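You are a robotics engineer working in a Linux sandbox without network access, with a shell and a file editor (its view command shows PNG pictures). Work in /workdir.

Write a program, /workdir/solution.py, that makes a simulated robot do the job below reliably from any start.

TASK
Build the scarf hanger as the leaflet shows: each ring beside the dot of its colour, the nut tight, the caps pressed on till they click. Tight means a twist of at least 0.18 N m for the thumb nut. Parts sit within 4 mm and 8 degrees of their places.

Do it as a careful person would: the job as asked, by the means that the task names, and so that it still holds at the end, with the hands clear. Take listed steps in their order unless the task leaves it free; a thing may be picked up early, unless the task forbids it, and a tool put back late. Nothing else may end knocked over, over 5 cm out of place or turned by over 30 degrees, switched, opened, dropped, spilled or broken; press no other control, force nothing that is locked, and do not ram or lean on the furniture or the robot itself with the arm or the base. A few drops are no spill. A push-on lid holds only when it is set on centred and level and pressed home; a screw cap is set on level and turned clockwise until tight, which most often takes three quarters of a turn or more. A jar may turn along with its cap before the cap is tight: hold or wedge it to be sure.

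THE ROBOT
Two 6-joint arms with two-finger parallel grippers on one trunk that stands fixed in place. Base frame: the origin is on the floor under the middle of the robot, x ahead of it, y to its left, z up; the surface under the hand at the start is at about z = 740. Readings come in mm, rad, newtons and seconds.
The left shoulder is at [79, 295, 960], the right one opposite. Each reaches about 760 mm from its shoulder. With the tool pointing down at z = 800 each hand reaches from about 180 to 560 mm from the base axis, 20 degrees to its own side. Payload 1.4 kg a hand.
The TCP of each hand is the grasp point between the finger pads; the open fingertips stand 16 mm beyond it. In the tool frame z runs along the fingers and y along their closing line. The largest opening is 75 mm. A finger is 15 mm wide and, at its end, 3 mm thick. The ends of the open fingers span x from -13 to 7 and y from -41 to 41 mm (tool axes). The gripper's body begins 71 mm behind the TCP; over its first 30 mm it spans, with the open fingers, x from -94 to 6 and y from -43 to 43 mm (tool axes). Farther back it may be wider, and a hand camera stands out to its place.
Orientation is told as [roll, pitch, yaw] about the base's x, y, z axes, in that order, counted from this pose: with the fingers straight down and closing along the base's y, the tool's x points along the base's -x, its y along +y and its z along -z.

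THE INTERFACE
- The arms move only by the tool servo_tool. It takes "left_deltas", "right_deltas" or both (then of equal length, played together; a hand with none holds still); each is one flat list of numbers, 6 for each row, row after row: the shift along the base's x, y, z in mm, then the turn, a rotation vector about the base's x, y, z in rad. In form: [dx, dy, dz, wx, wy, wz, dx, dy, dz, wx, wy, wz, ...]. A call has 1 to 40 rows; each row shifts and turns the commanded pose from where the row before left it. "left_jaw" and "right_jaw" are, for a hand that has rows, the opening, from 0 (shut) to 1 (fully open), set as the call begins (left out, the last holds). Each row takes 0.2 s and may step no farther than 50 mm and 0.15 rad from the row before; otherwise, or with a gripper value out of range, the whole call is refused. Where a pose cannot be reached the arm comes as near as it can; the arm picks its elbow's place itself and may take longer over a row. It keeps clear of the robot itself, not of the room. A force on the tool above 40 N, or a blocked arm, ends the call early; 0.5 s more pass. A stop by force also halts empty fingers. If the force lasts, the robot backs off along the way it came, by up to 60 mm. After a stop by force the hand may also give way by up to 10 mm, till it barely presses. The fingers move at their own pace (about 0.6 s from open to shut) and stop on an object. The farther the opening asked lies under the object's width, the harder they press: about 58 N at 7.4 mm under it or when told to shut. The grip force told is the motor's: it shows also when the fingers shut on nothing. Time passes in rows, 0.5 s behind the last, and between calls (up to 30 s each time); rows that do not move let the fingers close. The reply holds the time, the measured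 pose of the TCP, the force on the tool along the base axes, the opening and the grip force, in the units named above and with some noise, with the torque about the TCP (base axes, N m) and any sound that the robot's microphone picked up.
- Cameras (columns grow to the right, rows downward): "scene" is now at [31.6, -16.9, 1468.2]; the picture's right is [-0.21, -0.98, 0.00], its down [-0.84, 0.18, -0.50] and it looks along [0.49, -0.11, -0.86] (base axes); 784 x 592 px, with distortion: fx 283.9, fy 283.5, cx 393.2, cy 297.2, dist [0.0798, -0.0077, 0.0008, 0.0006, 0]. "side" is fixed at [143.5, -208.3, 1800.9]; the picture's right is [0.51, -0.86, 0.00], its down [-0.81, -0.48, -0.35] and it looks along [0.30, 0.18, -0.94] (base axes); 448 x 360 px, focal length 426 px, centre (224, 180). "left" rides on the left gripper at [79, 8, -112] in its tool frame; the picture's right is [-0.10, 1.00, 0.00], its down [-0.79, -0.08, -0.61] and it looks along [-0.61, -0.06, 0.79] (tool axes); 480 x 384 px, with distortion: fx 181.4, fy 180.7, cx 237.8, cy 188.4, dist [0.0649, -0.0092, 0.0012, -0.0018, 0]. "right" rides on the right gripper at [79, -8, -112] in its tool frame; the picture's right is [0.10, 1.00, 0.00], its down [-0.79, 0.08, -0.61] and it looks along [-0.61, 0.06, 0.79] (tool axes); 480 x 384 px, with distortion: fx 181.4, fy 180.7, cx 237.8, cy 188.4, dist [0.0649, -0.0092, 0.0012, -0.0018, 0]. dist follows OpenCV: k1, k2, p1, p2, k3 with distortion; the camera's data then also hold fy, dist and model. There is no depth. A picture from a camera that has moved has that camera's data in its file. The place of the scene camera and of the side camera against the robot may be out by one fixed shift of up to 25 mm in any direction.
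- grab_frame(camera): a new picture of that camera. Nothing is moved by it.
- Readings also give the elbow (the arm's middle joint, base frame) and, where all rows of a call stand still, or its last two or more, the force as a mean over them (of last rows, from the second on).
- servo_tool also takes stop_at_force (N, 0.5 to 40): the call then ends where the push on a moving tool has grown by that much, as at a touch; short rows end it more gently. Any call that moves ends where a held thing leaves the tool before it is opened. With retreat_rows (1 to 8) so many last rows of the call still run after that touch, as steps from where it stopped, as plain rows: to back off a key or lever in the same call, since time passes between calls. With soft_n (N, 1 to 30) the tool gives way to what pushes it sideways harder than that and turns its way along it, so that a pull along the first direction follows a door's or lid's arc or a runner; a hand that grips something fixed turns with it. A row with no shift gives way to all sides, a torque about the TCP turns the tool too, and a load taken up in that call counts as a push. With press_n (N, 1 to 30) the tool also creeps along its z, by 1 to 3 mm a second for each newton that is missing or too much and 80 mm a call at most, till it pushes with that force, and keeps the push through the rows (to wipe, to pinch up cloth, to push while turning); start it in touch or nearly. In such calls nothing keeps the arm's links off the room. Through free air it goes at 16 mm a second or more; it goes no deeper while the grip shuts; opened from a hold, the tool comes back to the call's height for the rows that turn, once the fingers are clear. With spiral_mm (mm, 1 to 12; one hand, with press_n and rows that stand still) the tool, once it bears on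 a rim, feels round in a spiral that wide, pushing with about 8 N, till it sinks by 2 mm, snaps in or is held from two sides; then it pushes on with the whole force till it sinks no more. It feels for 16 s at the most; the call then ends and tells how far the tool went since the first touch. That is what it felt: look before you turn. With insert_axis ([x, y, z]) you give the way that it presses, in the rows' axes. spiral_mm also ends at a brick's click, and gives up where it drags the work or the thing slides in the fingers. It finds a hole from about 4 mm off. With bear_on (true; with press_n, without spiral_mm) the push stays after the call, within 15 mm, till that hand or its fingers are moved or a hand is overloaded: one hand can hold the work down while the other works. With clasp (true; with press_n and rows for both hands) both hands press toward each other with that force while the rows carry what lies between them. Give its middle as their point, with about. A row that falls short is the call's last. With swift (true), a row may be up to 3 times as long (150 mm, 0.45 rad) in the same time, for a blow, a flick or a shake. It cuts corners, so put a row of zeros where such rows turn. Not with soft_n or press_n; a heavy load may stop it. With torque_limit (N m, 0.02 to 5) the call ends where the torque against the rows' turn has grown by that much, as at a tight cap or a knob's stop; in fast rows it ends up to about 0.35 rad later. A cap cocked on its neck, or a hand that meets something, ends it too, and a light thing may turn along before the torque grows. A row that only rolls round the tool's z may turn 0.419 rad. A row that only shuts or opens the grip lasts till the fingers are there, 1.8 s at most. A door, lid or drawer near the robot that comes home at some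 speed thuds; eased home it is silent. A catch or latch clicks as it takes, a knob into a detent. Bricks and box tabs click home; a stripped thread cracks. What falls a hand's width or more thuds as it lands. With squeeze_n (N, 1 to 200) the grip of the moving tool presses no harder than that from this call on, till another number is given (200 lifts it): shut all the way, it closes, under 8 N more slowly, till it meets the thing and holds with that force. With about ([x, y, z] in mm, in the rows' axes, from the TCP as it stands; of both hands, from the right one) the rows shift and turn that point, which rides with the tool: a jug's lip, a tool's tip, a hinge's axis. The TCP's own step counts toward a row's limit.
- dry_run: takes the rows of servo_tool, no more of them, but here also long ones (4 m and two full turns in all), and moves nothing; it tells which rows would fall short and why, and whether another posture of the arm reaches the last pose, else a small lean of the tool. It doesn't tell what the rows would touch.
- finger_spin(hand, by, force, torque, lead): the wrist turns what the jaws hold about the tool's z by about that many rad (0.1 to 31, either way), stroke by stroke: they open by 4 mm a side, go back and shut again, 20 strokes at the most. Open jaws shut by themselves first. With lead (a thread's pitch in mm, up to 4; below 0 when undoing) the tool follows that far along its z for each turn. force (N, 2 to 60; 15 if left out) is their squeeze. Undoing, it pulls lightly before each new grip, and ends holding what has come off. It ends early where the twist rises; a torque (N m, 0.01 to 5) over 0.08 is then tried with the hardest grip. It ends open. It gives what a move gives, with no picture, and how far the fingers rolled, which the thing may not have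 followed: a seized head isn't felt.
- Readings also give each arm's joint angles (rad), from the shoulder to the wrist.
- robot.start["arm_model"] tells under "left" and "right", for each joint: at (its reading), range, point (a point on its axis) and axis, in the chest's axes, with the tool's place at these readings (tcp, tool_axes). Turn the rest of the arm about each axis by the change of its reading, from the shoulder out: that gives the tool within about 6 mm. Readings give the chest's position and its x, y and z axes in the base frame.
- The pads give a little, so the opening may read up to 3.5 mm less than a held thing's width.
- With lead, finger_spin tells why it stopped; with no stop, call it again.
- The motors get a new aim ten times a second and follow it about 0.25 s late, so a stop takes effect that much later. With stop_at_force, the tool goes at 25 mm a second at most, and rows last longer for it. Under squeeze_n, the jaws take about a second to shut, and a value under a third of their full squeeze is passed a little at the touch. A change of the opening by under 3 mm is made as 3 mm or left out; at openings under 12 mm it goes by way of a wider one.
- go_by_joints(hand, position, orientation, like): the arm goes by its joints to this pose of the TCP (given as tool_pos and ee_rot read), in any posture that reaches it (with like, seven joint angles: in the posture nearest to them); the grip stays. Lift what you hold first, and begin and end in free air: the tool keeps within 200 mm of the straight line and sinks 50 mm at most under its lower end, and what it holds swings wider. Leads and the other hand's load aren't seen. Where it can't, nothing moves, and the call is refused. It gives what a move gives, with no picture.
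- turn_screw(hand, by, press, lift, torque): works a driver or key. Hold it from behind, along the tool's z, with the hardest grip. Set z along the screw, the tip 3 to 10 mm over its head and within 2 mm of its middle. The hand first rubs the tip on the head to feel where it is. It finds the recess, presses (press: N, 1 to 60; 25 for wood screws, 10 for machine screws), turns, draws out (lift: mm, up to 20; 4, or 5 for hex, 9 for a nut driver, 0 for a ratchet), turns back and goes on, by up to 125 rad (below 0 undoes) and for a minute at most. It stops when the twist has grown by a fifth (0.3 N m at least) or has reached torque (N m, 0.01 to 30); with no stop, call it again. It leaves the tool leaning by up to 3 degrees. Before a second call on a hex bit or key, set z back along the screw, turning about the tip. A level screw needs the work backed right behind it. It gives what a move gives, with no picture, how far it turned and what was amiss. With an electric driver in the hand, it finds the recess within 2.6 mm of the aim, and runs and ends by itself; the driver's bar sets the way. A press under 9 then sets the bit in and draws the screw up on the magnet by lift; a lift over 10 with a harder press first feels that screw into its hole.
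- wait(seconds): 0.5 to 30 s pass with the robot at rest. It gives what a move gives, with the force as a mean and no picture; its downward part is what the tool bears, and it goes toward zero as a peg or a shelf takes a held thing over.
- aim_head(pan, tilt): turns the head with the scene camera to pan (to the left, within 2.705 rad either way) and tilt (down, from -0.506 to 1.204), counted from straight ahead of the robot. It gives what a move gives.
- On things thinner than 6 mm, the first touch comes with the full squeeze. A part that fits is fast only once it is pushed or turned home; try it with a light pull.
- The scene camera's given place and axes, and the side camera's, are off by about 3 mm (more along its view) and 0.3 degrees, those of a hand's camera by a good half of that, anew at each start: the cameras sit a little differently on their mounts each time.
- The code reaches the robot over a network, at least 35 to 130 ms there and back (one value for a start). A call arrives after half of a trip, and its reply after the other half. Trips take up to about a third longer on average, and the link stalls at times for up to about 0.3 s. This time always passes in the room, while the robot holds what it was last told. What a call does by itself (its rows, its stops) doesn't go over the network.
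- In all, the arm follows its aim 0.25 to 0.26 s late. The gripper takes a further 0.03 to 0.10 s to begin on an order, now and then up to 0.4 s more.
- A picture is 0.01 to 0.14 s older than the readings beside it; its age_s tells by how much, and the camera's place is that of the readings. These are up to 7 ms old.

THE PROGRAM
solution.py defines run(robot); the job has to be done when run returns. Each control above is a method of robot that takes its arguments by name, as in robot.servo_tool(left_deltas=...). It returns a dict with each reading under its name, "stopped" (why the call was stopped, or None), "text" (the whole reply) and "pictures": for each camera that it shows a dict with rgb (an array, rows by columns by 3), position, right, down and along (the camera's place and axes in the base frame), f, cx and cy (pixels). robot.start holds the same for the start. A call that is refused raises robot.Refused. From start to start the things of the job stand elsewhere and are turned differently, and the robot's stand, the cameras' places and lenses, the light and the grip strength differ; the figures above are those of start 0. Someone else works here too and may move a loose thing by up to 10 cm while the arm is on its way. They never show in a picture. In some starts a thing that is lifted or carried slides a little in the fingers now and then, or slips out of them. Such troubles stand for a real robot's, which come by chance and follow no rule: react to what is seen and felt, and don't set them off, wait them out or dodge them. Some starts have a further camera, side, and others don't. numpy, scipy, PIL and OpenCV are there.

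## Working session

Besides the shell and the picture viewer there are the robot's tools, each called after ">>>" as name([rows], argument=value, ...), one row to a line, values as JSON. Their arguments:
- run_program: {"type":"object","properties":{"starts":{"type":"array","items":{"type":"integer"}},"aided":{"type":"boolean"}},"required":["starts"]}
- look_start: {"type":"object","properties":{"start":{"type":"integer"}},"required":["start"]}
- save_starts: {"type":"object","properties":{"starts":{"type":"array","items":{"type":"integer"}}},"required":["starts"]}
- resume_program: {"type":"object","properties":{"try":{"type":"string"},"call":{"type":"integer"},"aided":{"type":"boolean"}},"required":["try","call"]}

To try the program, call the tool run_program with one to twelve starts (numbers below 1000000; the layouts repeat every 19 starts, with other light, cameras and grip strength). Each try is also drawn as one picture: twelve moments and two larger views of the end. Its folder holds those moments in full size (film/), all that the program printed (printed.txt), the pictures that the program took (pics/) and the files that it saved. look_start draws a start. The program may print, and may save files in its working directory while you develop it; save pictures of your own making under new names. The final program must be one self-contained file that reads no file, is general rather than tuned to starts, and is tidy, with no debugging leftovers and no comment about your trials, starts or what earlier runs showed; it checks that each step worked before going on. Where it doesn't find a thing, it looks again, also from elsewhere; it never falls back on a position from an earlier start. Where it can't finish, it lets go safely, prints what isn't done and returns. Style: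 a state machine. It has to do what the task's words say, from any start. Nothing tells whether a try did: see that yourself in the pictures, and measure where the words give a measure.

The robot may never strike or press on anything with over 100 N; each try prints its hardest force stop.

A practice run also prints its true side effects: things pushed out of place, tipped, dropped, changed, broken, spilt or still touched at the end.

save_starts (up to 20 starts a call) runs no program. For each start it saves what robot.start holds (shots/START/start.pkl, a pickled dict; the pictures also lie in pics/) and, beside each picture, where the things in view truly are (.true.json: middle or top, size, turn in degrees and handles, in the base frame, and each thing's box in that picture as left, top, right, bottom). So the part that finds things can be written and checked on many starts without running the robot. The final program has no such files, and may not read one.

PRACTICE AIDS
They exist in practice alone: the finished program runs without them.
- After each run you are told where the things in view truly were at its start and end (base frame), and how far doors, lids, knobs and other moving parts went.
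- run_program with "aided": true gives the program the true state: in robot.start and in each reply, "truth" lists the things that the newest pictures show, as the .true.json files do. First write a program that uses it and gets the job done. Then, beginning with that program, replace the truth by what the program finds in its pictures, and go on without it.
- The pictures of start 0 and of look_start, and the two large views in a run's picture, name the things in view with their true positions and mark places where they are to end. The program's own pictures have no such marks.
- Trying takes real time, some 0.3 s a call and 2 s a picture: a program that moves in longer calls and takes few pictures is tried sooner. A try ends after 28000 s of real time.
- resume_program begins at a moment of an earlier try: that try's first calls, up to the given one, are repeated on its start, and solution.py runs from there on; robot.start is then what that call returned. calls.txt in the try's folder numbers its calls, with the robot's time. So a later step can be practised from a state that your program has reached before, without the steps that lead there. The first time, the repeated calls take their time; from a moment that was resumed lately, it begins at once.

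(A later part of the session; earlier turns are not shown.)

>>> run_program(starts=[1,4,6,10,12,14,16,18], aided=true)

```text
start 1: the program ran to its end; ended at 626 s after 240 calls; force stops 0; side effects: none; picture: runs/042_start1/film.png
truly, at the start (base frame, mm): hanger bar middle [433.0, 63.0, 755.0], turned -92.0 degrees; hanger ring middle [450.0, -353.0, 746.0], turned 53.0 degrees; hanger ring middle [554.0, -280.0, 746.0], turned 15.0 degrees; hanger ring middle [296.0, -163.0, 746.0], turned 124.0 degrees; hanger ring middle [341.0, -327.0, 746.0], turned -93.0 degrees; hanger ring middle [407.0, -196.0, 746.0], turned -89.0 degrees; hanger hook middle [403.0, 412.0, 746.0], turned 76.0 degrees; clamp disc middle [517.0, 316.0, 744.0], turned 90.0 degrees; thumb nut middle [469.0, 318.0, 746.0], turned 89.0 degrees; ring cap middle [341.0, 257.0, 747.0], turned 46.0 degrees; ring cap middle [333.0, 330.0, 747.0], turned 10.0 degrees; ring cap middle [306.0, 220.0, 747.0], turned 82.0 degrees; ring cap middle [405.0, 301.0, 747.0], turned -99.0 degrees; ring cap middle [289.0, 462.0, 747.0], turned 139.0 degrees; lip balm middle [240.0, -575.0, 772.0], turned -90.0 degrees; scarf slide middle [275.0, -650.0, 750.0], turned -90.0 degrees
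truly, at the end (base frame, mm): hanger bar middle [376.0, -4.0, 755.0], turned -91.0 degrees; hanger ring middle [450.0, -353.0, 746.0], turned 53.0 degrees; hanger ring middle [554.0, -280.0, 746.0], turned 15.0 degrees; hanger ring middle [294.0, -250.0, 746.0], turned 109.0 degrees; hanger ring middle [341.0, -327.0, 746.0], turned -93.0 degrees; hanger ring middle [445.0, -210.0, 746.0], turned 29.0 degrees; hanger hook middle [403.0, 412.0, 746.0], turned 76.0 degrees; clamp disc middle [517.0, 316.0, 744.0], turned 90.0 degrees; thumb nut middle [272.0, 48.0, 746.0], turned 10.0 degrees; ring cap middle [341.0, 257.0, 747.0], turned 46.0 degrees; ring cap middle [333.0, 330.0, 747.0], turned 10.0 degrees; ring cap middle [306.0, 220.0, 747.0], turned 82.0 degrees; ring cap middle [405.0, 301.0, 747.0], turned -99.0 degrees; ring cap middle [289.0, 462.0, 747.0], turned 139.0 degrees; lip balm middle [240.0, -575.0, 772.0], turned -90.0 degrees; rolled undercap middle [160.0, -575.0, 775.0], turned -90.0 degrees
-------------------------------------------------------------------------------------------------------------------------------------------------------------------------------------------------------------------------------------------------------------------------------------------------------------------------------------------------------------------------------------------------------------------------------------------------------------------------------------------------------------------------------------------------------------------------------------------------------------------------------------------------------------------------------------------------------------------------------------------------------------------------------------------------------------------------------------------------------------------------------------------------------------------------------------------------------------------------------------------------------------------------------------------------------------------------------------------------------------------------------------------------------------------------------------------------------------------------------------------------------------------------------------------------------------------------------------------------------------------------------------------------------------------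--------------------------------------------------------------------------------------------------------------------------------------------------------------------------------------------------------------------------------------------------------------------------------------------------------------------------------------------------------------------------------------------------------------------------------------------------------------------------------------------------------------------------------------------------------------------------------------------------------------------------------------------------------------------------------------------------------------------------------------------------------------------------------------------------------------------------------------------------------------------------------------------------------------------------------------------------------------------------------------------------------------------------------------------------------------------------------------------------------------------------------------------------------------------------------

start 4: the program ran to its end; ended at 473 s after 211 calls; force stops 0; side effects: none; picture: runs/042_start4/film.png
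truly, at the start (base frame, mm): hanger bar middle [300.0, 2.0, 755.0], turned -90.0 degrees; hanger ring middle [409.0, -441.0, 746.0], turned -98.0 degrees; hanger ring middle [514.0, -327.0, 746.0], turned -66.0 degrees; hanger ring middle [307.0, -310.0, 746.0], turned 8.0 degrees; hanger ring middle [241.0, -430.0, 746.0], turned -9.0 degrees; hanger ring middle [401.0, -306.0, 746.0], turned 173.0 degrees; hanger hook middle [483.0, 387.0, 746.0], turned -67.0 degrees; clamp disc middle [485.0, 269.0, 744.0], turned -32.0 degrees; thumb nut middle [410.0, 89.0, 746.0], turned 44.0 degrees; ring cap middle [310.0, 300.0, 747.0], turned -158.0 degrees; ring cap middle [250.0, 280.0, 747.0], turned -122.0 degrees; ring cap middle [262.0, 357.0, 747.0], turned 88.0 degrees; ring cap middle [370.0, 230.0, 747.0], turned -27.0 degrees; ring cap middle [349.0, 353.0, 747.0], turned 45.0 degrees; rolled undercap middle [110.0, -625.0, 775.0], turned -90.0 degrees; leaflet middle [528.0, 2.0, 888.0], turned -90.0 degrees
truly, at the end (base frame, mm): hanger bar middle [300.0, 2.0, 755.0], turned -90.0 degrees; hanger ring middle [409.0, -441.0, 746.0], turned -98.0 degrees; hanger ring middle [514.0, -327.0, 746.0], turned -66.0 degrees; hanger ring middle [307.0, -310.0, 746.0], turned 8.0 degrees; hanger ring middle [241.0, -430.0, 746.0], turned -9.0 degrees; hanger ring middle [401.0, -306.0, 746.0], turned 173.0 degrees; hanger hook middle [483.0, 387.0, 746.0], turned -67.0 degrees; clamp disc middle [485.0, 269.0, 744.0], turned -32.0 degrees; thumb nut middle [346.0, -390.0, 746.0], turned 123.0 degrees; ring cap middle [310.0, 300.0, 747.0], turned -158.0 degrees; ring cap middle [250.0, 280.0, 747.0], turned -122.0 degrees; ring cap middle [262.0, 357.0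, 747.0], turned 88.0 degrees; ring cap middle [370.0, 230.0, 747.0], turned -27.0 degrees; ring cap middle [349.0, 353.0, 747.0], turned 45.0 degrees; red tape gun middle [124.0, 584.0, 769.0], turned 10.0 degrees; lip balm middle [190.0, -625.0, 772.0], turned -90.0 degrees
-----------------------------------------------------------------------------------------------------------------------------------------------------------------------------------------------------------------------------------------------------------------------------------------------------------------------------------------------------------------------------------------------------------------------------------------------------------------------------------------------------------------------------------------------------------------------------------------------------------------------------------------------------------------------------------------------------------------------------------------------------------------------------------------------------------------------------------------------------------------------------------------------------------------------------------------------------------------------------------------------------------------------------------------------------------------------------------------------------------------------------------------------------------------------------------------------------------------------------------------------------------------------------------------------------------------------------------------------------------------------------------------------------------------------------------------------------------------------------------------------------------------------------------------------------------------------------------------------------------------------------------------------------------------------------------------------------------------------------------------------------------------------------------------------------------------------------------------------------------------------------------------------------------------------------------------------------------------------------------------------------------------------------------------------------------------------------------------------------------------------------------------------------------------------------------------------------------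----------------------------------------------------------------------------------------------------------------------------------------------------------------------------------------------------------------------------------------------------------------------------------------------------------------------------------------------------------------------------------------

start 6: the program ran to its end; ended at 583 s after 264 calls; force stops 0; side effects: none; picture: runs/042_start6/film.png
truly, at the start (base frame, mm): hanger bar middle [542.0, -105.0, 755.0], turned -90.0 degrees; hanger ring middle [622.0, -582.0, 746.0], turned -96.0 degrees; hanger ring middle [718.0, -441.0, 746.0], turned 103.0 degrees; hanger ring middle [478.0, -392.0, 746.0], turned -78.0 degrees; hanger ring middle [572.0, -480.0, 746.0], turned 179.0 degrees; hanger ring middle [594.0, -365.0, 746.0], turned -107.0 degrees; hanger hook middle [604.0, 340.0, 746.0], turned 143.0 degrees; clamp disc middle [445.0, 234.0, 744.0], turned 39.0 degrees; thumb nut middle [611.0, 175.0, 746.0], turned 134.0 degrees; ring cap middle [461.0, 70.0, 747.0], turned 106.0 degrees; ring cap middle [622.0, 78.0, 747.0], turned 49.0 degrees; ring cap middle [437.0, 132.0, 747.0], turned -70.0 degrees; ring cap middle [533.0, 234.0, 747.0], turned 33.0 degrees; ring cap middle [505.0, 325.0, 747.0], turned -58.0 degrees; red tape gun middle [324.0, 484.0, 769.0], turned 10.0 degrees; brown carton right wall middle [290.0, 710.0, 744.0], turned to 2.0 degrees (shut 90.0, open 0.0)
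truly, at the end (base frame, mm): hanger bar middle [503.0, -173.0, 755.0], turned -89.0 degrees; hanger ring middle [622.0, -582.0, 746.0], turned -96.0 degrees; hanger ring middle [718.0, -441.0, 746.0], turned 103.0 degrees; hanger ring middle [488.0, -440.0, 746.0], turned -33.0 degrees; hanger ring middle [572.0, -480.0, 746.0], turned 179.0 degrees; hanger ring middle [594.0, -365.0, 746.0], turned -107.0 degrees; hanger hook middle [604.0, 340.0, 746.0], turned 143.0 degrees; clamp disc middle [445.0, 234.0, 744.0], turned 39.0 degrees; thumb nut middle [435.0, 18.0, 746.0], turned 135.0 degrees; ring cap middle [461.0, 70.0, 747.0], turned 106.0 degrees; ring cap middle [622.0, 78.0, 747.0], turned 49.0 degrees; ring cap middle [437.0, 132.0, 747.0], turned -70.0 degrees; ring cap middle [533.0, 234.0, 747.0], turned 33.0 degrees; ring cap middle [505.0, 325.0, 747.0], turned -58.0 degrees; red tape gun middle [324.0, 484.0, 769.0], turned 10.0 degrees; perfume roller middle [230.0, -725.0, 774.0], turned -90.0 degrees
truly, parts that move: brown carton right wall turns from 90 (shut) to 0 (open) degrees: 2 at the start, 2 to 2 on the way, 2 at the end; brown carton right bottom flap turns from 90 (shut) to 0 (open) degrees: -0 at the start, -0 to -0 on the way, -0 at the end
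------------------------------------------------------------------------------------------------------------------------------------------------------------------------------------------------------------------------------------------------------------------------------------------------------------------------------------------------------------------------------------------------------------------------------------------------------------------------------------------------------------------------------------------------------------------------------------------------------------------------------------------------------------------------------------------------------------------------------------------------------------------------------------------------------------------------------------------------------------------------------------------------------------------------------------------------------------------------------------------------------------------------------------------------------------------------------------------------------------------------------------------------------------------------------------------------------------------------------------------------------------------------------------------------------------------------------------------------------------------------------------------------------------------------------------------------------------------------------------------------------------------------------------------------------------------------------------------------------------------------------------------------------------------------------------------------------------------------------------------------------------------------------------------------------------------------------------------------------------------------------------------------------------------------------------------------------------------------------------------------------------------------------------------------------------------------------------------------------------------------------------------------------------------------------------------------------------------------------------------------------------------------------------------------------------------------------------------------------------------------------------------------------------------------------------------------------------------------------------------------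---------------------------------------------------------------------------------------------------

start 10: the program ran to its end; ended at 412 s after 178 calls; force stops 0; side effects: none; picture: runs/042_start10/film.png
truly, at the start (base frame, mm): hanger bar middle [334.0, -24.0, 755.0], turned -81.0 degrees; hanger ring middle [511.0, -405.0, 746.0], turned -94.0 degrees; hanger ring middle [568.0, -303.0, 746.0], turned 113.0 degrees; hanger ring middle [341.0, -286.0, 746.0], turned -88.0 degrees; hanger ring middle [338.0, -429.0, 746.0], turned -15.0 degrees; hanger ring middle [455.0, -314.0, 746.0], turned -87.0 degrees; hanger hook middle [573.0, 327.0, 746.0], turned 125.0 degrees; clamp disc middle [470.0, 417.0, 744.0], turned -49.0 degrees; thumb nut middle [536.0, 237.0, 746.0], turned 165.0 degrees; ring cap middle [339.0, 266.0, 747.0], turned -72.0 degrees; ring cap middle [355.0, 221.0, 747.0], turned 98.0 degrees; ring cap middle [321.0, 308.0, 747.0], turned -54.0 degrees; ring cap middle [409.0, 384.0, 747.0], turned -38.0 degrees; ring cap middle [466.0, 353.0, 747.0], turned -103.0 degrees; lip balm middle [240.0, -625.0, 772.0], turned -90.0 degrees; perfume roller middle [80.0, -625.0, 774.0], turned -90.0 degrees
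truly, at the end (base frame, mm): hanger bar middle [306.0, -25.0, 755.0], turned -89.0 degrees; hanger ring middle [511.0, -405.0, 746.0], turned -94.0 degrees; hanger ring middle [568.0, -303.0, 746.0], turned 113.0 degrees; hanger ring middle [341.0, -286.0, 746.0], turned -88.0 degrees; hanger ring middle [338.0, -429.0, 746.0], turned -15.0 degrees; hanger ring middle [455.0, -314.0, 746.0], turned -87.0 degrees; hanger hook middle [573.0, 327.0, 746.0], turned 125.0 degrees; clamp disc middle [470.0, 417.0, 744.0], turned -49.0 degrees; thumb nut middle [358.0, 385.0, 746.0], turned 177.0 degrees; ring cap middle [339.0, 266.0, 747.0], turned -72.0 degrees; ring cap middle [355.0, 221.0, 747.0], turned 98.0 degrees; ring cap middle [321.0, 308.0, 747.0], turned -54.0 degrees; ring cap middle [409.0, 384.0, 747.0], turned -38.0 degrees; ring cap middle [466.0, 353.0, 747.0], turned -103.0 degrees; red tape gun middle [174.0, 584.0, 769.0], turned 10.0 degrees; lip balm middle [240.0, -625.0, 772.0], turned -90.0 degrees
-------------------------------------------------------------------------------------------------------------------------------------------------------------------------------------------------------------------------------------------------------------------------------------------------------------------------------------------------------------------------------------------------------------------------------------------------------------------------------------------------------------------------------------------------------------------------------------------------------------------------------------------------------------------------------------------------------------------------------------------------------------------------------------------------------------------------------------------------------------------------------------------------------------------------------------------------------------------------------------------------------------------------------------------------------------------------------------------------------------------------------------------------------------------------------------------------------------------------------------------------------------------------------------------------------------------------------------------------------------------------------------------------------------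--------------------------------------------------------------------------------------------------------------------------------------------------------------------------------------------------------------------------------------------------------------------------------------------------------------------------------------------------------------------------------------------------------------------------------------------------------------------------------------------------------------------------------------------------------------------------------------------------------------------------------------------------------------------------------------------------------------------------------------------------------------------------------------------------------------------------------------------------------------------------------------------------------------------------------------------------------------------------------------------------------------------------------------------------------------------------------------------------------------------------------------------------------------------------------------

start 12: the program ran to its end; ended at 438 s after 180 calls; force stops 0; side effects: none; picture: runs/042_start12/film.png
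truly, at the start (base frame, mm): hanger bar middle [482.0, -119.0, 755.0], turned 68.0 degrees; hanger ring middle [601.0, -517.0, 746.0], turned -74.0 degrees; hanger ring middle [679.0, -399.0, 746.0], turned -134.0 degrees; hanger ring middle [425.0, -388.0, 746.0], turned -58.0 degrees; hanger ring middle [485.0, -508.0, 746.0], turned 128.0 degrees; hanger ring middle [540.0, -391.0, 746.0], turned -70.0 degrees; hanger hook middle [545.0, 251.0, 746.0], turned 50.0 degrees; clamp disc middle [689.0, 201.0, 744.0], turned -164.0 degrees; thumb nut middle [583.0, 158.0, 746.0], turned -151.0 degrees; ring cap middle [424.0, 150.0, 747.0], turned 150.0 degrees; ring cap middle [476.0, 149.0, 747.0], turned -72.0 degrees; ring cap middle [447.0, 108.0, 747.0], turned 113.0 degrees; ring cap middle [519.0, 146.0, 747.0], turned -108.0 degrees; ring cap middle [395.0, 231.0, 747.0], turned -33.0 degrees; leaflet middle [674.0, -108.0, 888.0], turned -89.0 degrees; red tape gun middle [274.0, 484.0, 769.0], turned 10.0 degrees
truly, at the end (base frame, mm): hanger bar middle [468.0, -116.0, 755.0], turned 90.0 degrees; hanger ring middle [601.0, -517.0, 746.0], turned -74.0 degrees; hanger ring middle [679.0, -399.0, 746.0], turned -134.0 degrees; hanger ring middle [425.0, -388.0, 746.0], turned -58.0 degrees; hanger ring middle [485.0, -508.0, 746.0], turned 128.0 degrees; hanger ring middle [540.0, -391.0, 746.0], turned -70.0 degrees; hanger hook middle [545.0, 251.0, 746.0], turned 50.0 degrees; clamp disc middle [689.0, 201.0, 744.0], turned -164.0 degrees; thumb nut middle [406.0, -274.0, 746.0], turned 102.0 degrees; ring cap middle [424.0, 150.0, 747.0], turned 150.0 degrees; ring cap middle [476.0, 149.0, 747.0], turned -72.0 degrees; ring cap middle [447.0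, 108.0, 747.0], turned 113.0 degrees; ring cap middle [519.0, 146.0, 747.0], turned -108.0 degrees; ring cap middle [395.0, 231.0, 747.0], turned -33.0 degrees; red tape gun middle [274.0, 484.0, 769.0], turned 10.0 degrees; rolled undercap middle [260.0, -725.0, 775.0], turned -90.0 degrees
truly, parts that move: brown carton right bottom flap turns from 90 (shut) to 0 (open) degrees: -0 at the start, -0 to -0 on the way, -0 at the end; brown carton right wall turns from 90 (shut) to 0 (open) degrees: 2 at the start, 2 to 2 on the way, 2 at the end
------------------------------------------------------------------------------------------------------------------------------------------------------------------------------------------------------------------------------------------------------------------------------------------------------------------------------------------------------------------------------------------------------------------------------------------------------------------------------------------------------------------------------------------------------------------------------------------------------------------------------------------------------------------------------------------------------------------------------------------------------------------------------------------------------------------------------------------------------------------------------------------------------------------------------------------------------------------------------------------------------------------------------------------------------------------------------------------------------------------------------------------------------------------------------------------------------------------------------------------------------------------------------------------------------------------------------------------------------------------------------------------------------------------------------------------------------------------------------------------------------------------------------------------------------------------------------------------------------------------------------------------------------------------------------------------------------------------------------------------------------------------------------------------------------------------------------------------------------------------------------------------------------------------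---------------------------------------------------------------------------------------------------------------------------------------------------------------------------------------------------------------------------------------------------------------------------------------------------------------------------------------------------------------------------------------------------------------------------------------------------------------------------------------------------------------------------------------------------------------------------------------------------------------------------------------------------------------------------------

start 14: the program ran to its end; ended at 427 s after 176 calls; force stops 0; side effects: none; picture: runs/042_start14/film.png
truly, at the start (base frame, mm): hanger bar middle [440.0, -3.0, 755.0], turned -90.0 degrees; hanger ring middle [484.0, -406.0, 746.0], turned 9.0 degrees; hanger ring middle [609.0, -337.0, 746.0], turned -119.0 degrees; hanger ring middle [396.0, -277.0, 746.0], turned 19.0 degrees; hanger ring middle [369.0, -402.0, 746.0], turned -150.0 degrees; hanger ring middle [497.0, -303.0, 746.0], turned -86.0 degrees; hanger hook middle [603.0, 378.0, 746.0], turned 63.0 degrees; clamp disc middle [455.0, 393.0, 744.0], turned -165.0 degrees; thumb nut middle [540.0, 289.0, 746.0], turned 11.0 degrees; ring cap middle [359.0, 172.0, 747.0], turned 24.0 degrees; ring cap middle [566.0, 238.0, 747.0], turned -81.0 degrees; ring cap middle [343.0, 338.0, 747.0], turned 68.0 degrees; ring cap middle [468.0, 260.0, 747.0], turned 81.0 degrees; ring cap middle [349.0, 425.0, 747.0], turned -90.0 degrees; red tape gun middle [224.0, 584.0, 769.0], turned 10.0 degrees; leaflet middle [625.0, -21.0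, 888.0], turned -94.0 degrees
truly, at the end (base frame, mm): hanger bar middle [413.0, -4.0, 755.0], turned -90.0 degrees; hanger ring middle [484.0, -406.0, 746.0], turned 9.0 degrees; hanger ring middle [609.0, -337.0, 746.0], turned -119.0 degrees; hanger ring middle [396.0, -277.0, 746.0], turned 19.0 degrees; hanger ring middle [369.0, -402.0, 746.0], turned -150.0 degrees; hanger ring middle [497.0, -303.0, 746.0], turned -86.0 degrees; hanger hook middle [603.0, 378.0, 746.0], turned 63.0 degrees; clamp disc middle [455.0, 393.0, 744.0], turned -165.0 degrees; thumb nut middle [379.0, 264.0, 746.0], turned -58.0 degrees; ring cap middle [324.0, 211.0, 747.0], turned 23.0 degrees; ring cap middle [566.0, 238.0, 747.0], turned -81.0 degrees; ring cap middle [343.0, 338.0, 747.0], turned 68.0 degrees; ring cap middle [468.0, 260.0, 747.0], turned 81.0 degrees; ring cap middle [349.0, 425.0, 747.0], turned -90.0 degrees; red tape gun middle [224.0, 584.0, 769.0], turned 10.0 degrees; rolled undercap middle [210.0, -625.0, 775.0], turned -90.0 degrees
truly, parts that move: brown carton right wall turns from 90 (shut) to 0 (open) degrees: 2 at the start, 2 to 2 on the way, 2 at the end
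------------------------------------------------------------------------------------------------------------------------------------------------------------------------------------------------------------------------------------------------------------------------------------------------------------------------------------------------------------------------------------------------------------------------------------------------------------------------------------------------------------------------------------------------------------------------------------------------------------------------------------------------------------------------------------------------------------------------------------------------------------------------------------------------------------------------------------------------------------------------------------------------------------------------------------------------------------------------------------------------------------------------------------------------------------------------------------------------------------------------------------------------------------------------------------------------------------------------------------------------------------------------------------------------------------------------------------------------------------------------------------------------------------------------------------------------------------------------------------------------------------------------------------------------------------------------------------------------------------------------------------------------------------------------------------------------------------------------------------------------------------------------------------------------------------------------------------------------------------------------------------------------------------------------------------------------------------------------------------------------------------------------------------------------------------------------------------------------------------------------------------------------------------------------------------------------------------------------------------------------------------------------------------------------------------------------------------------------------------------------------------------------------------------------------------------------------------------------------------------------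---------------------------------------------------------------------------------------------------

start 16: the program ran to its end; ended at 497 s after 197 calls; force stops 0; side effects: none; picture: runs/042_start16/film.png
truly, at the start (base frame, mm): hanger bar middle [450.0, -55.0, 755.0], turned -90.0 degrees; hanger ring middle [563.0, -456.0, 746.0], turned 179.0 degrees; hanger ring middle [643.0, -336.0, 746.0], turned -84.0 degrees; hanger ring middle [362.0, -335.0, 746.0], turned 161.0 degrees; hanger ring middle [423.0, -451.0, 746.0], turned 138.0 degrees; hanger ring middle [478.0, -339.0, 746.0], turned -114.0 degrees; hanger hook middle [577.0, 336.0, 746.0], turned -122.0 degrees; clamp disc middle [530.0, 69.0, 744.0], turned -137.0 degrees; thumb nut middle [542.0, 236.0, 746.0], turned 171.0 degrees; ring cap middle [415.0, 217.0, 747.0], turned 134.0 degrees; ring cap middle [420.0, 257.0, 747.0], turned -3.0 degrees; ring cap middle [334.0, 186.0, 747.0], turned 128.0 degrees; ring cap middle [481.0, 221.0, 747.0], turned 120.0 degrees; ring cap middle [405.0, 335.0, 747.0], turned -7.0 degrees; lip balm middle [290.0, -675.0, 772.0], turned -90.0 degrees; rolled undercap middle [210.0, -675.0, 775.0], turned -90.0 degrees
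truly, at the end (base frame, mm): hanger bar middle [421.0, -56.0, 755.0], turned -91.0 degrees; hanger ring middle [563.0, -456.0, 746.0], turned 179.0 degrees; hanger ring middle [643.0, -336.0, 746.0], turned -84.0 degrees; hanger ring middle [362.0, -335.0, 746.0], turned 161.0 degrees; hanger ring middle [423.0, -451.0, 746.0], turned 138.0 degrees; hanger ring middle [478.0, -339.0, 746.0], turned -114.0 degrees; hanger hook middle [577.0, 336.0, 746.0], turned -122.0 degrees; clamp disc middle [530.0, 69.0, 744.0], turned -137.0 degrees; thumb nut middle [388.0, 295.0, 746.0], turned 44.0 degrees; ring cap middle [415.0, 217.0, 747.0], turned 134.0 degrees; ring cap middle [420.0, 257.0, 747.0], turned -3.0 degrees; ring cap middle [334.0, 186.0, 747.0], turned 128.0 degrees; ring cap middle [481.0, 221.0, 747.0], turned 120.0 degrees; ring cap middle [405.0, 335.0, 747.0], turned -7.0 degrees; red tape gun middle [224.0, 534.0, 769.0], turned 10.0 degrees; rolled undercap middle [210.0, -675.0, 775.0], turned -90.0 degrees
-------------------------------------------------------------------------------------------------------------------------------------------------------------------------------------------------------------------------------------------------------------------------------------------------------------------------------------------------------------------------------------------------------------------------------------------------------------------------------------------------------------------------------------------------------------------------------------------------------------------------------------------------------------------------------------------------------------------------------------------------------------------------------------------------------------------------------------------------------------------------------------------------------------------------------------------------------------------------------------------------------------------------------------------------------------------------------------------------------------------------------------------------------------------------------------------------------------------------------------------------------------------------------------------------------------------------------------------------------------------------------------------------------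--------------------------------------------------------------------------------------------------------------------------------------------------------------------------------------------------------------------------------------------------------------------------------------------------------------------------------------------------------------------------------------------------------------------------------------------------------------------------------------------------------------------------------------------------------------------------------------------------------------------------------------------------------------------------------------------------------------------------------------------------------------------------------------------------------------------------------------------------------------------------------------------------------------------------------------------------------------------------------------------------------------------------------------------------------------------------------------------------------------------------------------------------------------------------------------------

start 18: the program ran to its end; ended at 738 s after 274 calls; force stops 0; side effects: none; picture: runs/042_start18/film.png
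truly, at the start (base frame, mm): hanger bar middle [495.0, -172.0, 755.0], turned 116.0 degrees; hanger ring middle [672.0, -556.0, 746.0], turned -78.0 degrees; hanger ring middle [644.0, -458.0, 746.0], turned -5.0 degrees; hanger ring middle [423.0, -436.0, 746.0], turned 160.0 degrees; hanger ring middle [416.0, -542.0, 746.0], turned 111.0 degrees; hanger ring middle [547.0, -454.0, 746.0], turned -86.0 degrees; hanger hook middle [565.0, 233.0, 746.0], turned 37.0 degrees; clamp disc middle [690.0, 244.0, 744.0], turned 6.0 degrees; thumb nut middle [546.0, 125.0, 746.0], turned 20.0 degrees; ring cap middle [406.0, 131.0, 747.0], turned -138.0 degrees; ring cap middle [467.0, 124.0, 747.0], turned 127.0 degrees; ring cap middle [468.0, 231.0, 747.0], turned -57.0 degrees; ring cap middle [444.0, 182.0, 747.0], turned 25.0 degrees; ring cap middle [409.0, 277.0, 747.0], turned -42.0 degrees; red tape gun middle [274.0, 434.0, 769.0], turned 10.0 degrees; brown carton right wall middle [240.0, 660.0, 744.0], turned to 2.0 degrees (shut 90.0, open 0.0)
truly, at the end (base frame, mm): hanger bar middle [467.0, -208.0, 755.0], turned 103.0 degrees; hanger ring middle [672.0, -556.0, 746.0], turned -78.0 degrees; hanger ring middle [644.0, -458.0, 746.0], turned -5.0 degrees; hanger ring middle [423.0, -436.0, 746.0], turned 160.0 degrees; hanger ring middle [416.0, -542.0, 746.0], turned 111.0 degrees; hanger ring middle [547.0, -454.0, 746.0], turned -86.0 degrees; hanger hook middle [565.0, 233.0, 746.0], turned 37.0 degrees; clamp disc middle [690.0, 244.0, 744.0], turned 6.0 degrees; thumb nut middle [394.0, -115.0, 746.0], turned 116.0 degrees; ring cap middle [406.0, 131.0, 747.0], turned -138.0 degrees; ring cap middle [467.0, 124.0, 747.0], turned 127.0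 degrees; ring cap middle [468.0, 231.0, 747.0], turned -57.0 degrees; ring cap middle [444.0, 182.0, 747.0], turned 25.0 degrees; ring cap middle [409.0, 277.0, 747.0], turned -42.0 degrees; red tape gun middle [274.0, 434.0, 769.0], turned 10.0 degrees; brown carton right wall middle [240.0, 660.0, 744.0], turned to 2.0 degrees (shut 90.0, open 0.0)
truly, parts that move: brown carton right wall turns from 90 (shut) to 0 (open) degrees: 2 at the start, 2 to 2 on the way, 2 at the end
------------------------------------------------------------------------------------------------------------------------------------------------------------------------------------------------------------------------------------------------------------------------------------------------------------------------------------------------------------------------------------------------------------------------------------------------------------------------------------------------------------------------------------------------------------------------------------------------------------------------------------------------------------------------------------------------------------------------------------------------------------------------------------------------------------------------------------------------------------------------------------------------------------------------------------------------------------------------------------------------------------------------------------------------------------------------------------------------------------------------------------------------------------------------------------------------------------------------------------------------------------------------------------------------------------------------------------------------------------------------------------------------------------------------------------------------------------------------------------------------------------------------------------------------------------------------------------------------------------------------------------------------------------------------------------------------------------------------------------------------------------------------------------------------------------------------------------------------------------------------------------------------------------------------------------------------------------------------------------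---------------------------------------------------------------------------------------------------------------------------------------------------------------------------------------------------------------------------------------------------------------------------------------------------------------------------------------------------------------------------------------------------------------------------------------------------------------------------------------------------------------------------------------------------------------------------------------------------------------
```

```bash
cd /workdir; for d in runs/042_start*; do echo "## $d"; grep "^Trying\|^hub\|^standing\|^UPEN\|TEXT\|TOPPLE\|SEARCH\|^WOULD\|Traceback" $d/printed.txt | cut -c1-150 | sed 's/ p\[.*sw/ /; s/== [0-9]* \([A-Z]*\).*/\1/' | tr '\n' ';'; echo; done
```

```text
## runs/042_start1
UPENDED 1;standing n31/0.78 -0.08 15;TOPPLE;hub 3.32;UPENDED 2;TOPPLE;SEARCH;Trying to look for a missing part with the hands' cameras: the thumb nut is nowhere to be seen.;SEARCH;hub 0.32;WOULD MOUNT after 2 upendings;
## runs/042_start10
UPENDED 1;standing n25/0.62 -0.07 16;TOPPLE;hub 4.10;standing n16/0.40 0.00 24;UPENDED 2;TOPPLE;hub -0.16;WOULD MOUNT after 2 upendings;
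## runs/042_start12
standing n9/0.33 -0.06 9;UPENDED 1;standing n33/0.82 -0.04 17;TOPPLE;hub 3.38;UPENDED 2;TOPPLE;hub 0.29;WOULD MOUNT after 2 upendings;
## runs/042_start14
UPENDED 1;standing n27/0.68 -0.23 15;TOPPLE;hub 3.50;standing n15/0.38 -0.01 32;UPENDED 2;TOPPLE;hub 0.01;WOULD MOUNT after 2 upendings;
## runs/042_start16
UPENDED 1;standing n21/0.53 -0.12 11;hub -3.90;Trying to take a part: the fingers did not close on the thumb nut.;standing n26/0.65 0.08 12;TOPPLE;hub 3.37;standing n11/0.28 -0.06 26;UPENDED 2;TOPPLE;hub 3.97;standing n17/0.42 -0.02 28;UPENDED 3;TOPPLE;hub -0.04;WOULD MOUNT after 3 upendings;
## runs/042_start18
SEARCH;UPENDED 1;SEARCH;standing n22/0.55 0.27 14;TOPPLE;SEARCH;hub 0.40;WOULD MOUNT after 1 upendings;SEARCH;UPENDED 2;TOPPLE;hub 3.17;UPENDED 3;TOPPLE;SEARCH;hub 0.44;WOULD MOUNT after 3 upendings;
## runs/042_start4
UPENDED 1;standing n23/0.57 -0.26 16;TOPPLE;hub 0.40;WOULD MOUNT after 1 upendings;UPENDED 2;TOPPLE;standing n15/0.38 -0.06 35;hub 3.06;UPENDED 3;TOPPLE;hub 0.90;WOULD MOUNT after 3 upendings;
## runs/042_start6
UPENDED 1;standing n31/0.78 -0.09 17;TOPPLE;hub 3.82;UPENDED 2;TOPPLE;hub 0.36;hub 0.04;WOULD MOUNT after 2 upendings;
```

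```bash
cd /workdir && grep -n "21" src/f_survey.py src/c_things.py src/g_plan.py src/h_job.py | head -20; cat final.py
```

```text
src/f_survey.py:113:    return standing.pose if standing.count > max(lying.count + 4, 21) else None
src/c_things.py:18:COLOURS = {"pink": (0.36, 0.21), "orange": (0.43, -0.51), "green": (-0.42, -0.35), "blue": (-0.33, 0.47),
src/c_things.py:20:WOOD, BROWN, BRASS = (0.12, -0.21), (0.35, -0.24), (0.19, -0.87)
src/c_things.py:77:            line((21, 37.5), (12, 37.5), 2, top, wood), line((-12, 37.5), (-21, 37.5), 2, top, wood)]
src/g_plan.py:18:                       + grasps_round(RING_MIDDLE, RING_OUT - 3, 6.0, range(-210, 31, 15))
src/h_job.py:5:PARKED = {"left": np.array([215.0, 520.0, 220.0, 0.6, 0.0]), "right": np.array([215.0, -520.0, 220.0, -0.6, 0.0])}
import ast,glob,re,sys,collections
s=''.join(open(f).read() for f in sorted(glob.glob('/workdir/src/*.py')))
L=s.split('\n');drop=set()
for n in ast.walk(ast.parse(s)):
    if isinstance(n,ast.Expr) and isinstance(n.value,ast.Call) and getattr(n.value.func,'id','') in('note','checkpoint'):
        drop|=set(range(n.lineno-1,n.end_lineno))
s='\n'.join(l for i,l in enumerate(L) if i not in drop).rstrip('\n')+'\n\n\ndef run(robot):\n    Builder(robot).run()\n'
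t=ast.parse(s);out=sys.argv[1] if len(sys.argv)>1 else '/workdir/solution.py';open(out,'w').write(s)
for i,l in enumerate(s.split('\n')):
    if len(l)>120: print('long',i+1,l.strip()[:70])
words=collections.Counter(re.findall(r'\w+',s))
for n in ast.walk(t):
    nm=n.name if isinstance(n,(ast.FunctionDef,ast.ClassDef)) else n.id if isinstance(n,ast.Name) and isinstance(n.ctx,ast.Store) else n.attr if isinstance(n,ast.Attribute) and isinstance(n.ctx,ast.Store) else None
    if nm and words[nm]<2 and nm not in('run','__init__'): print('unused',nm)
loads={n.attr for n in ast.walk(t) if isinstance(n,ast.Attribute) and isinstance(n.ctx,ast.Load)}
print('attrs never read',{n.attr for n in ast.walk(t) if isinstance(n,ast.Attribute) and isinstance(n.ctx,ast.Store)}-loads)
for f in ast.walk(t):
    if isinstance(f,ast.FunctionDef):
        st={n.id for n in ast.walk(f) if isinstance(n,ast.Name) and isinstance(n.ctx,ast.Store)}|{a.arg for a in f.args.args}
        ld={n.id for n in ast.walk(f) if isinstance(n,ast.Name) and isinstance(n.ctx,ast.Load)}
        if st-ld-{'_','self'}: print('local',f.name,st-ld-{'_','self'})
print(len(s.split('\n')),'lines')
```

```bash
cd /workdir && cp -r src bak/src_042 && sed -i 's/lying.count + 4, 21)/lying.count + 4, 19)/' src/f_survey.py && sed -n 95,116p src/f_survey.py && python3 final.py && python3 -m py_compile solution.py && grep -n -i -E "debug|note\(|checkpoint|truth|pickle|open\(|start [0-9]|trial" solution.py | head
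```

```text
    fit = sight_perched(bench, view, kind, place, 220)
    found = sightings(bench, view, table_view(bench, view, place - 260, place + 260), kind, 1)
    return found if found or fit is None else [Part(kind, fit.pose)]


def on_rim(x, y, yaw):
    """The pose of the nut when it stands on its rim at a place, with its hub pointing along the yaw."""
    return flat(x, y, yaw, TABLE + NUT_RADIUS) @ pose(turn(1, -np.pi / 2), (NUT_RIM_MIDDLE, 0, 0))


def sight_standing(view, T):
    """The pose of a nut that was taken to lie at T, if it rather stands on its rim; else None."""
    eye = view.pose[:3, 3]
    x, y = grounded(raised(T, NUT_RIM_MIDDLE), eye, TABLE + NUT_RADIUS)[:2, 3]
    yaws = np.arctan2(y - eye[1], x - eye[0]) + np.linspace(-1.3, 1.3, 7)
    fits = [best_fit(view, NUT.rim, on_rim(x, y, yaw), np.array([4, 4, 2, 0.02, 0.02, 0.15]), 2) for yaw in yaws]
    standing, lying = max(fits, key=lambda fit: fit.score), best_fit(view, NUT.rim, T, lying_spread(NUT, 3, 3))
    note("standing", standing, view, lying.count)
    return standing.pose if standing.count > max(lying.count + 4, 19) else None


def shows_hub(view, T):
unused explore
unused calibrate
unused pick
unused upend
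unused topple
unused inspect
unused tighten
unused recover
unused finish
attrs never read set()
2245 lines
```

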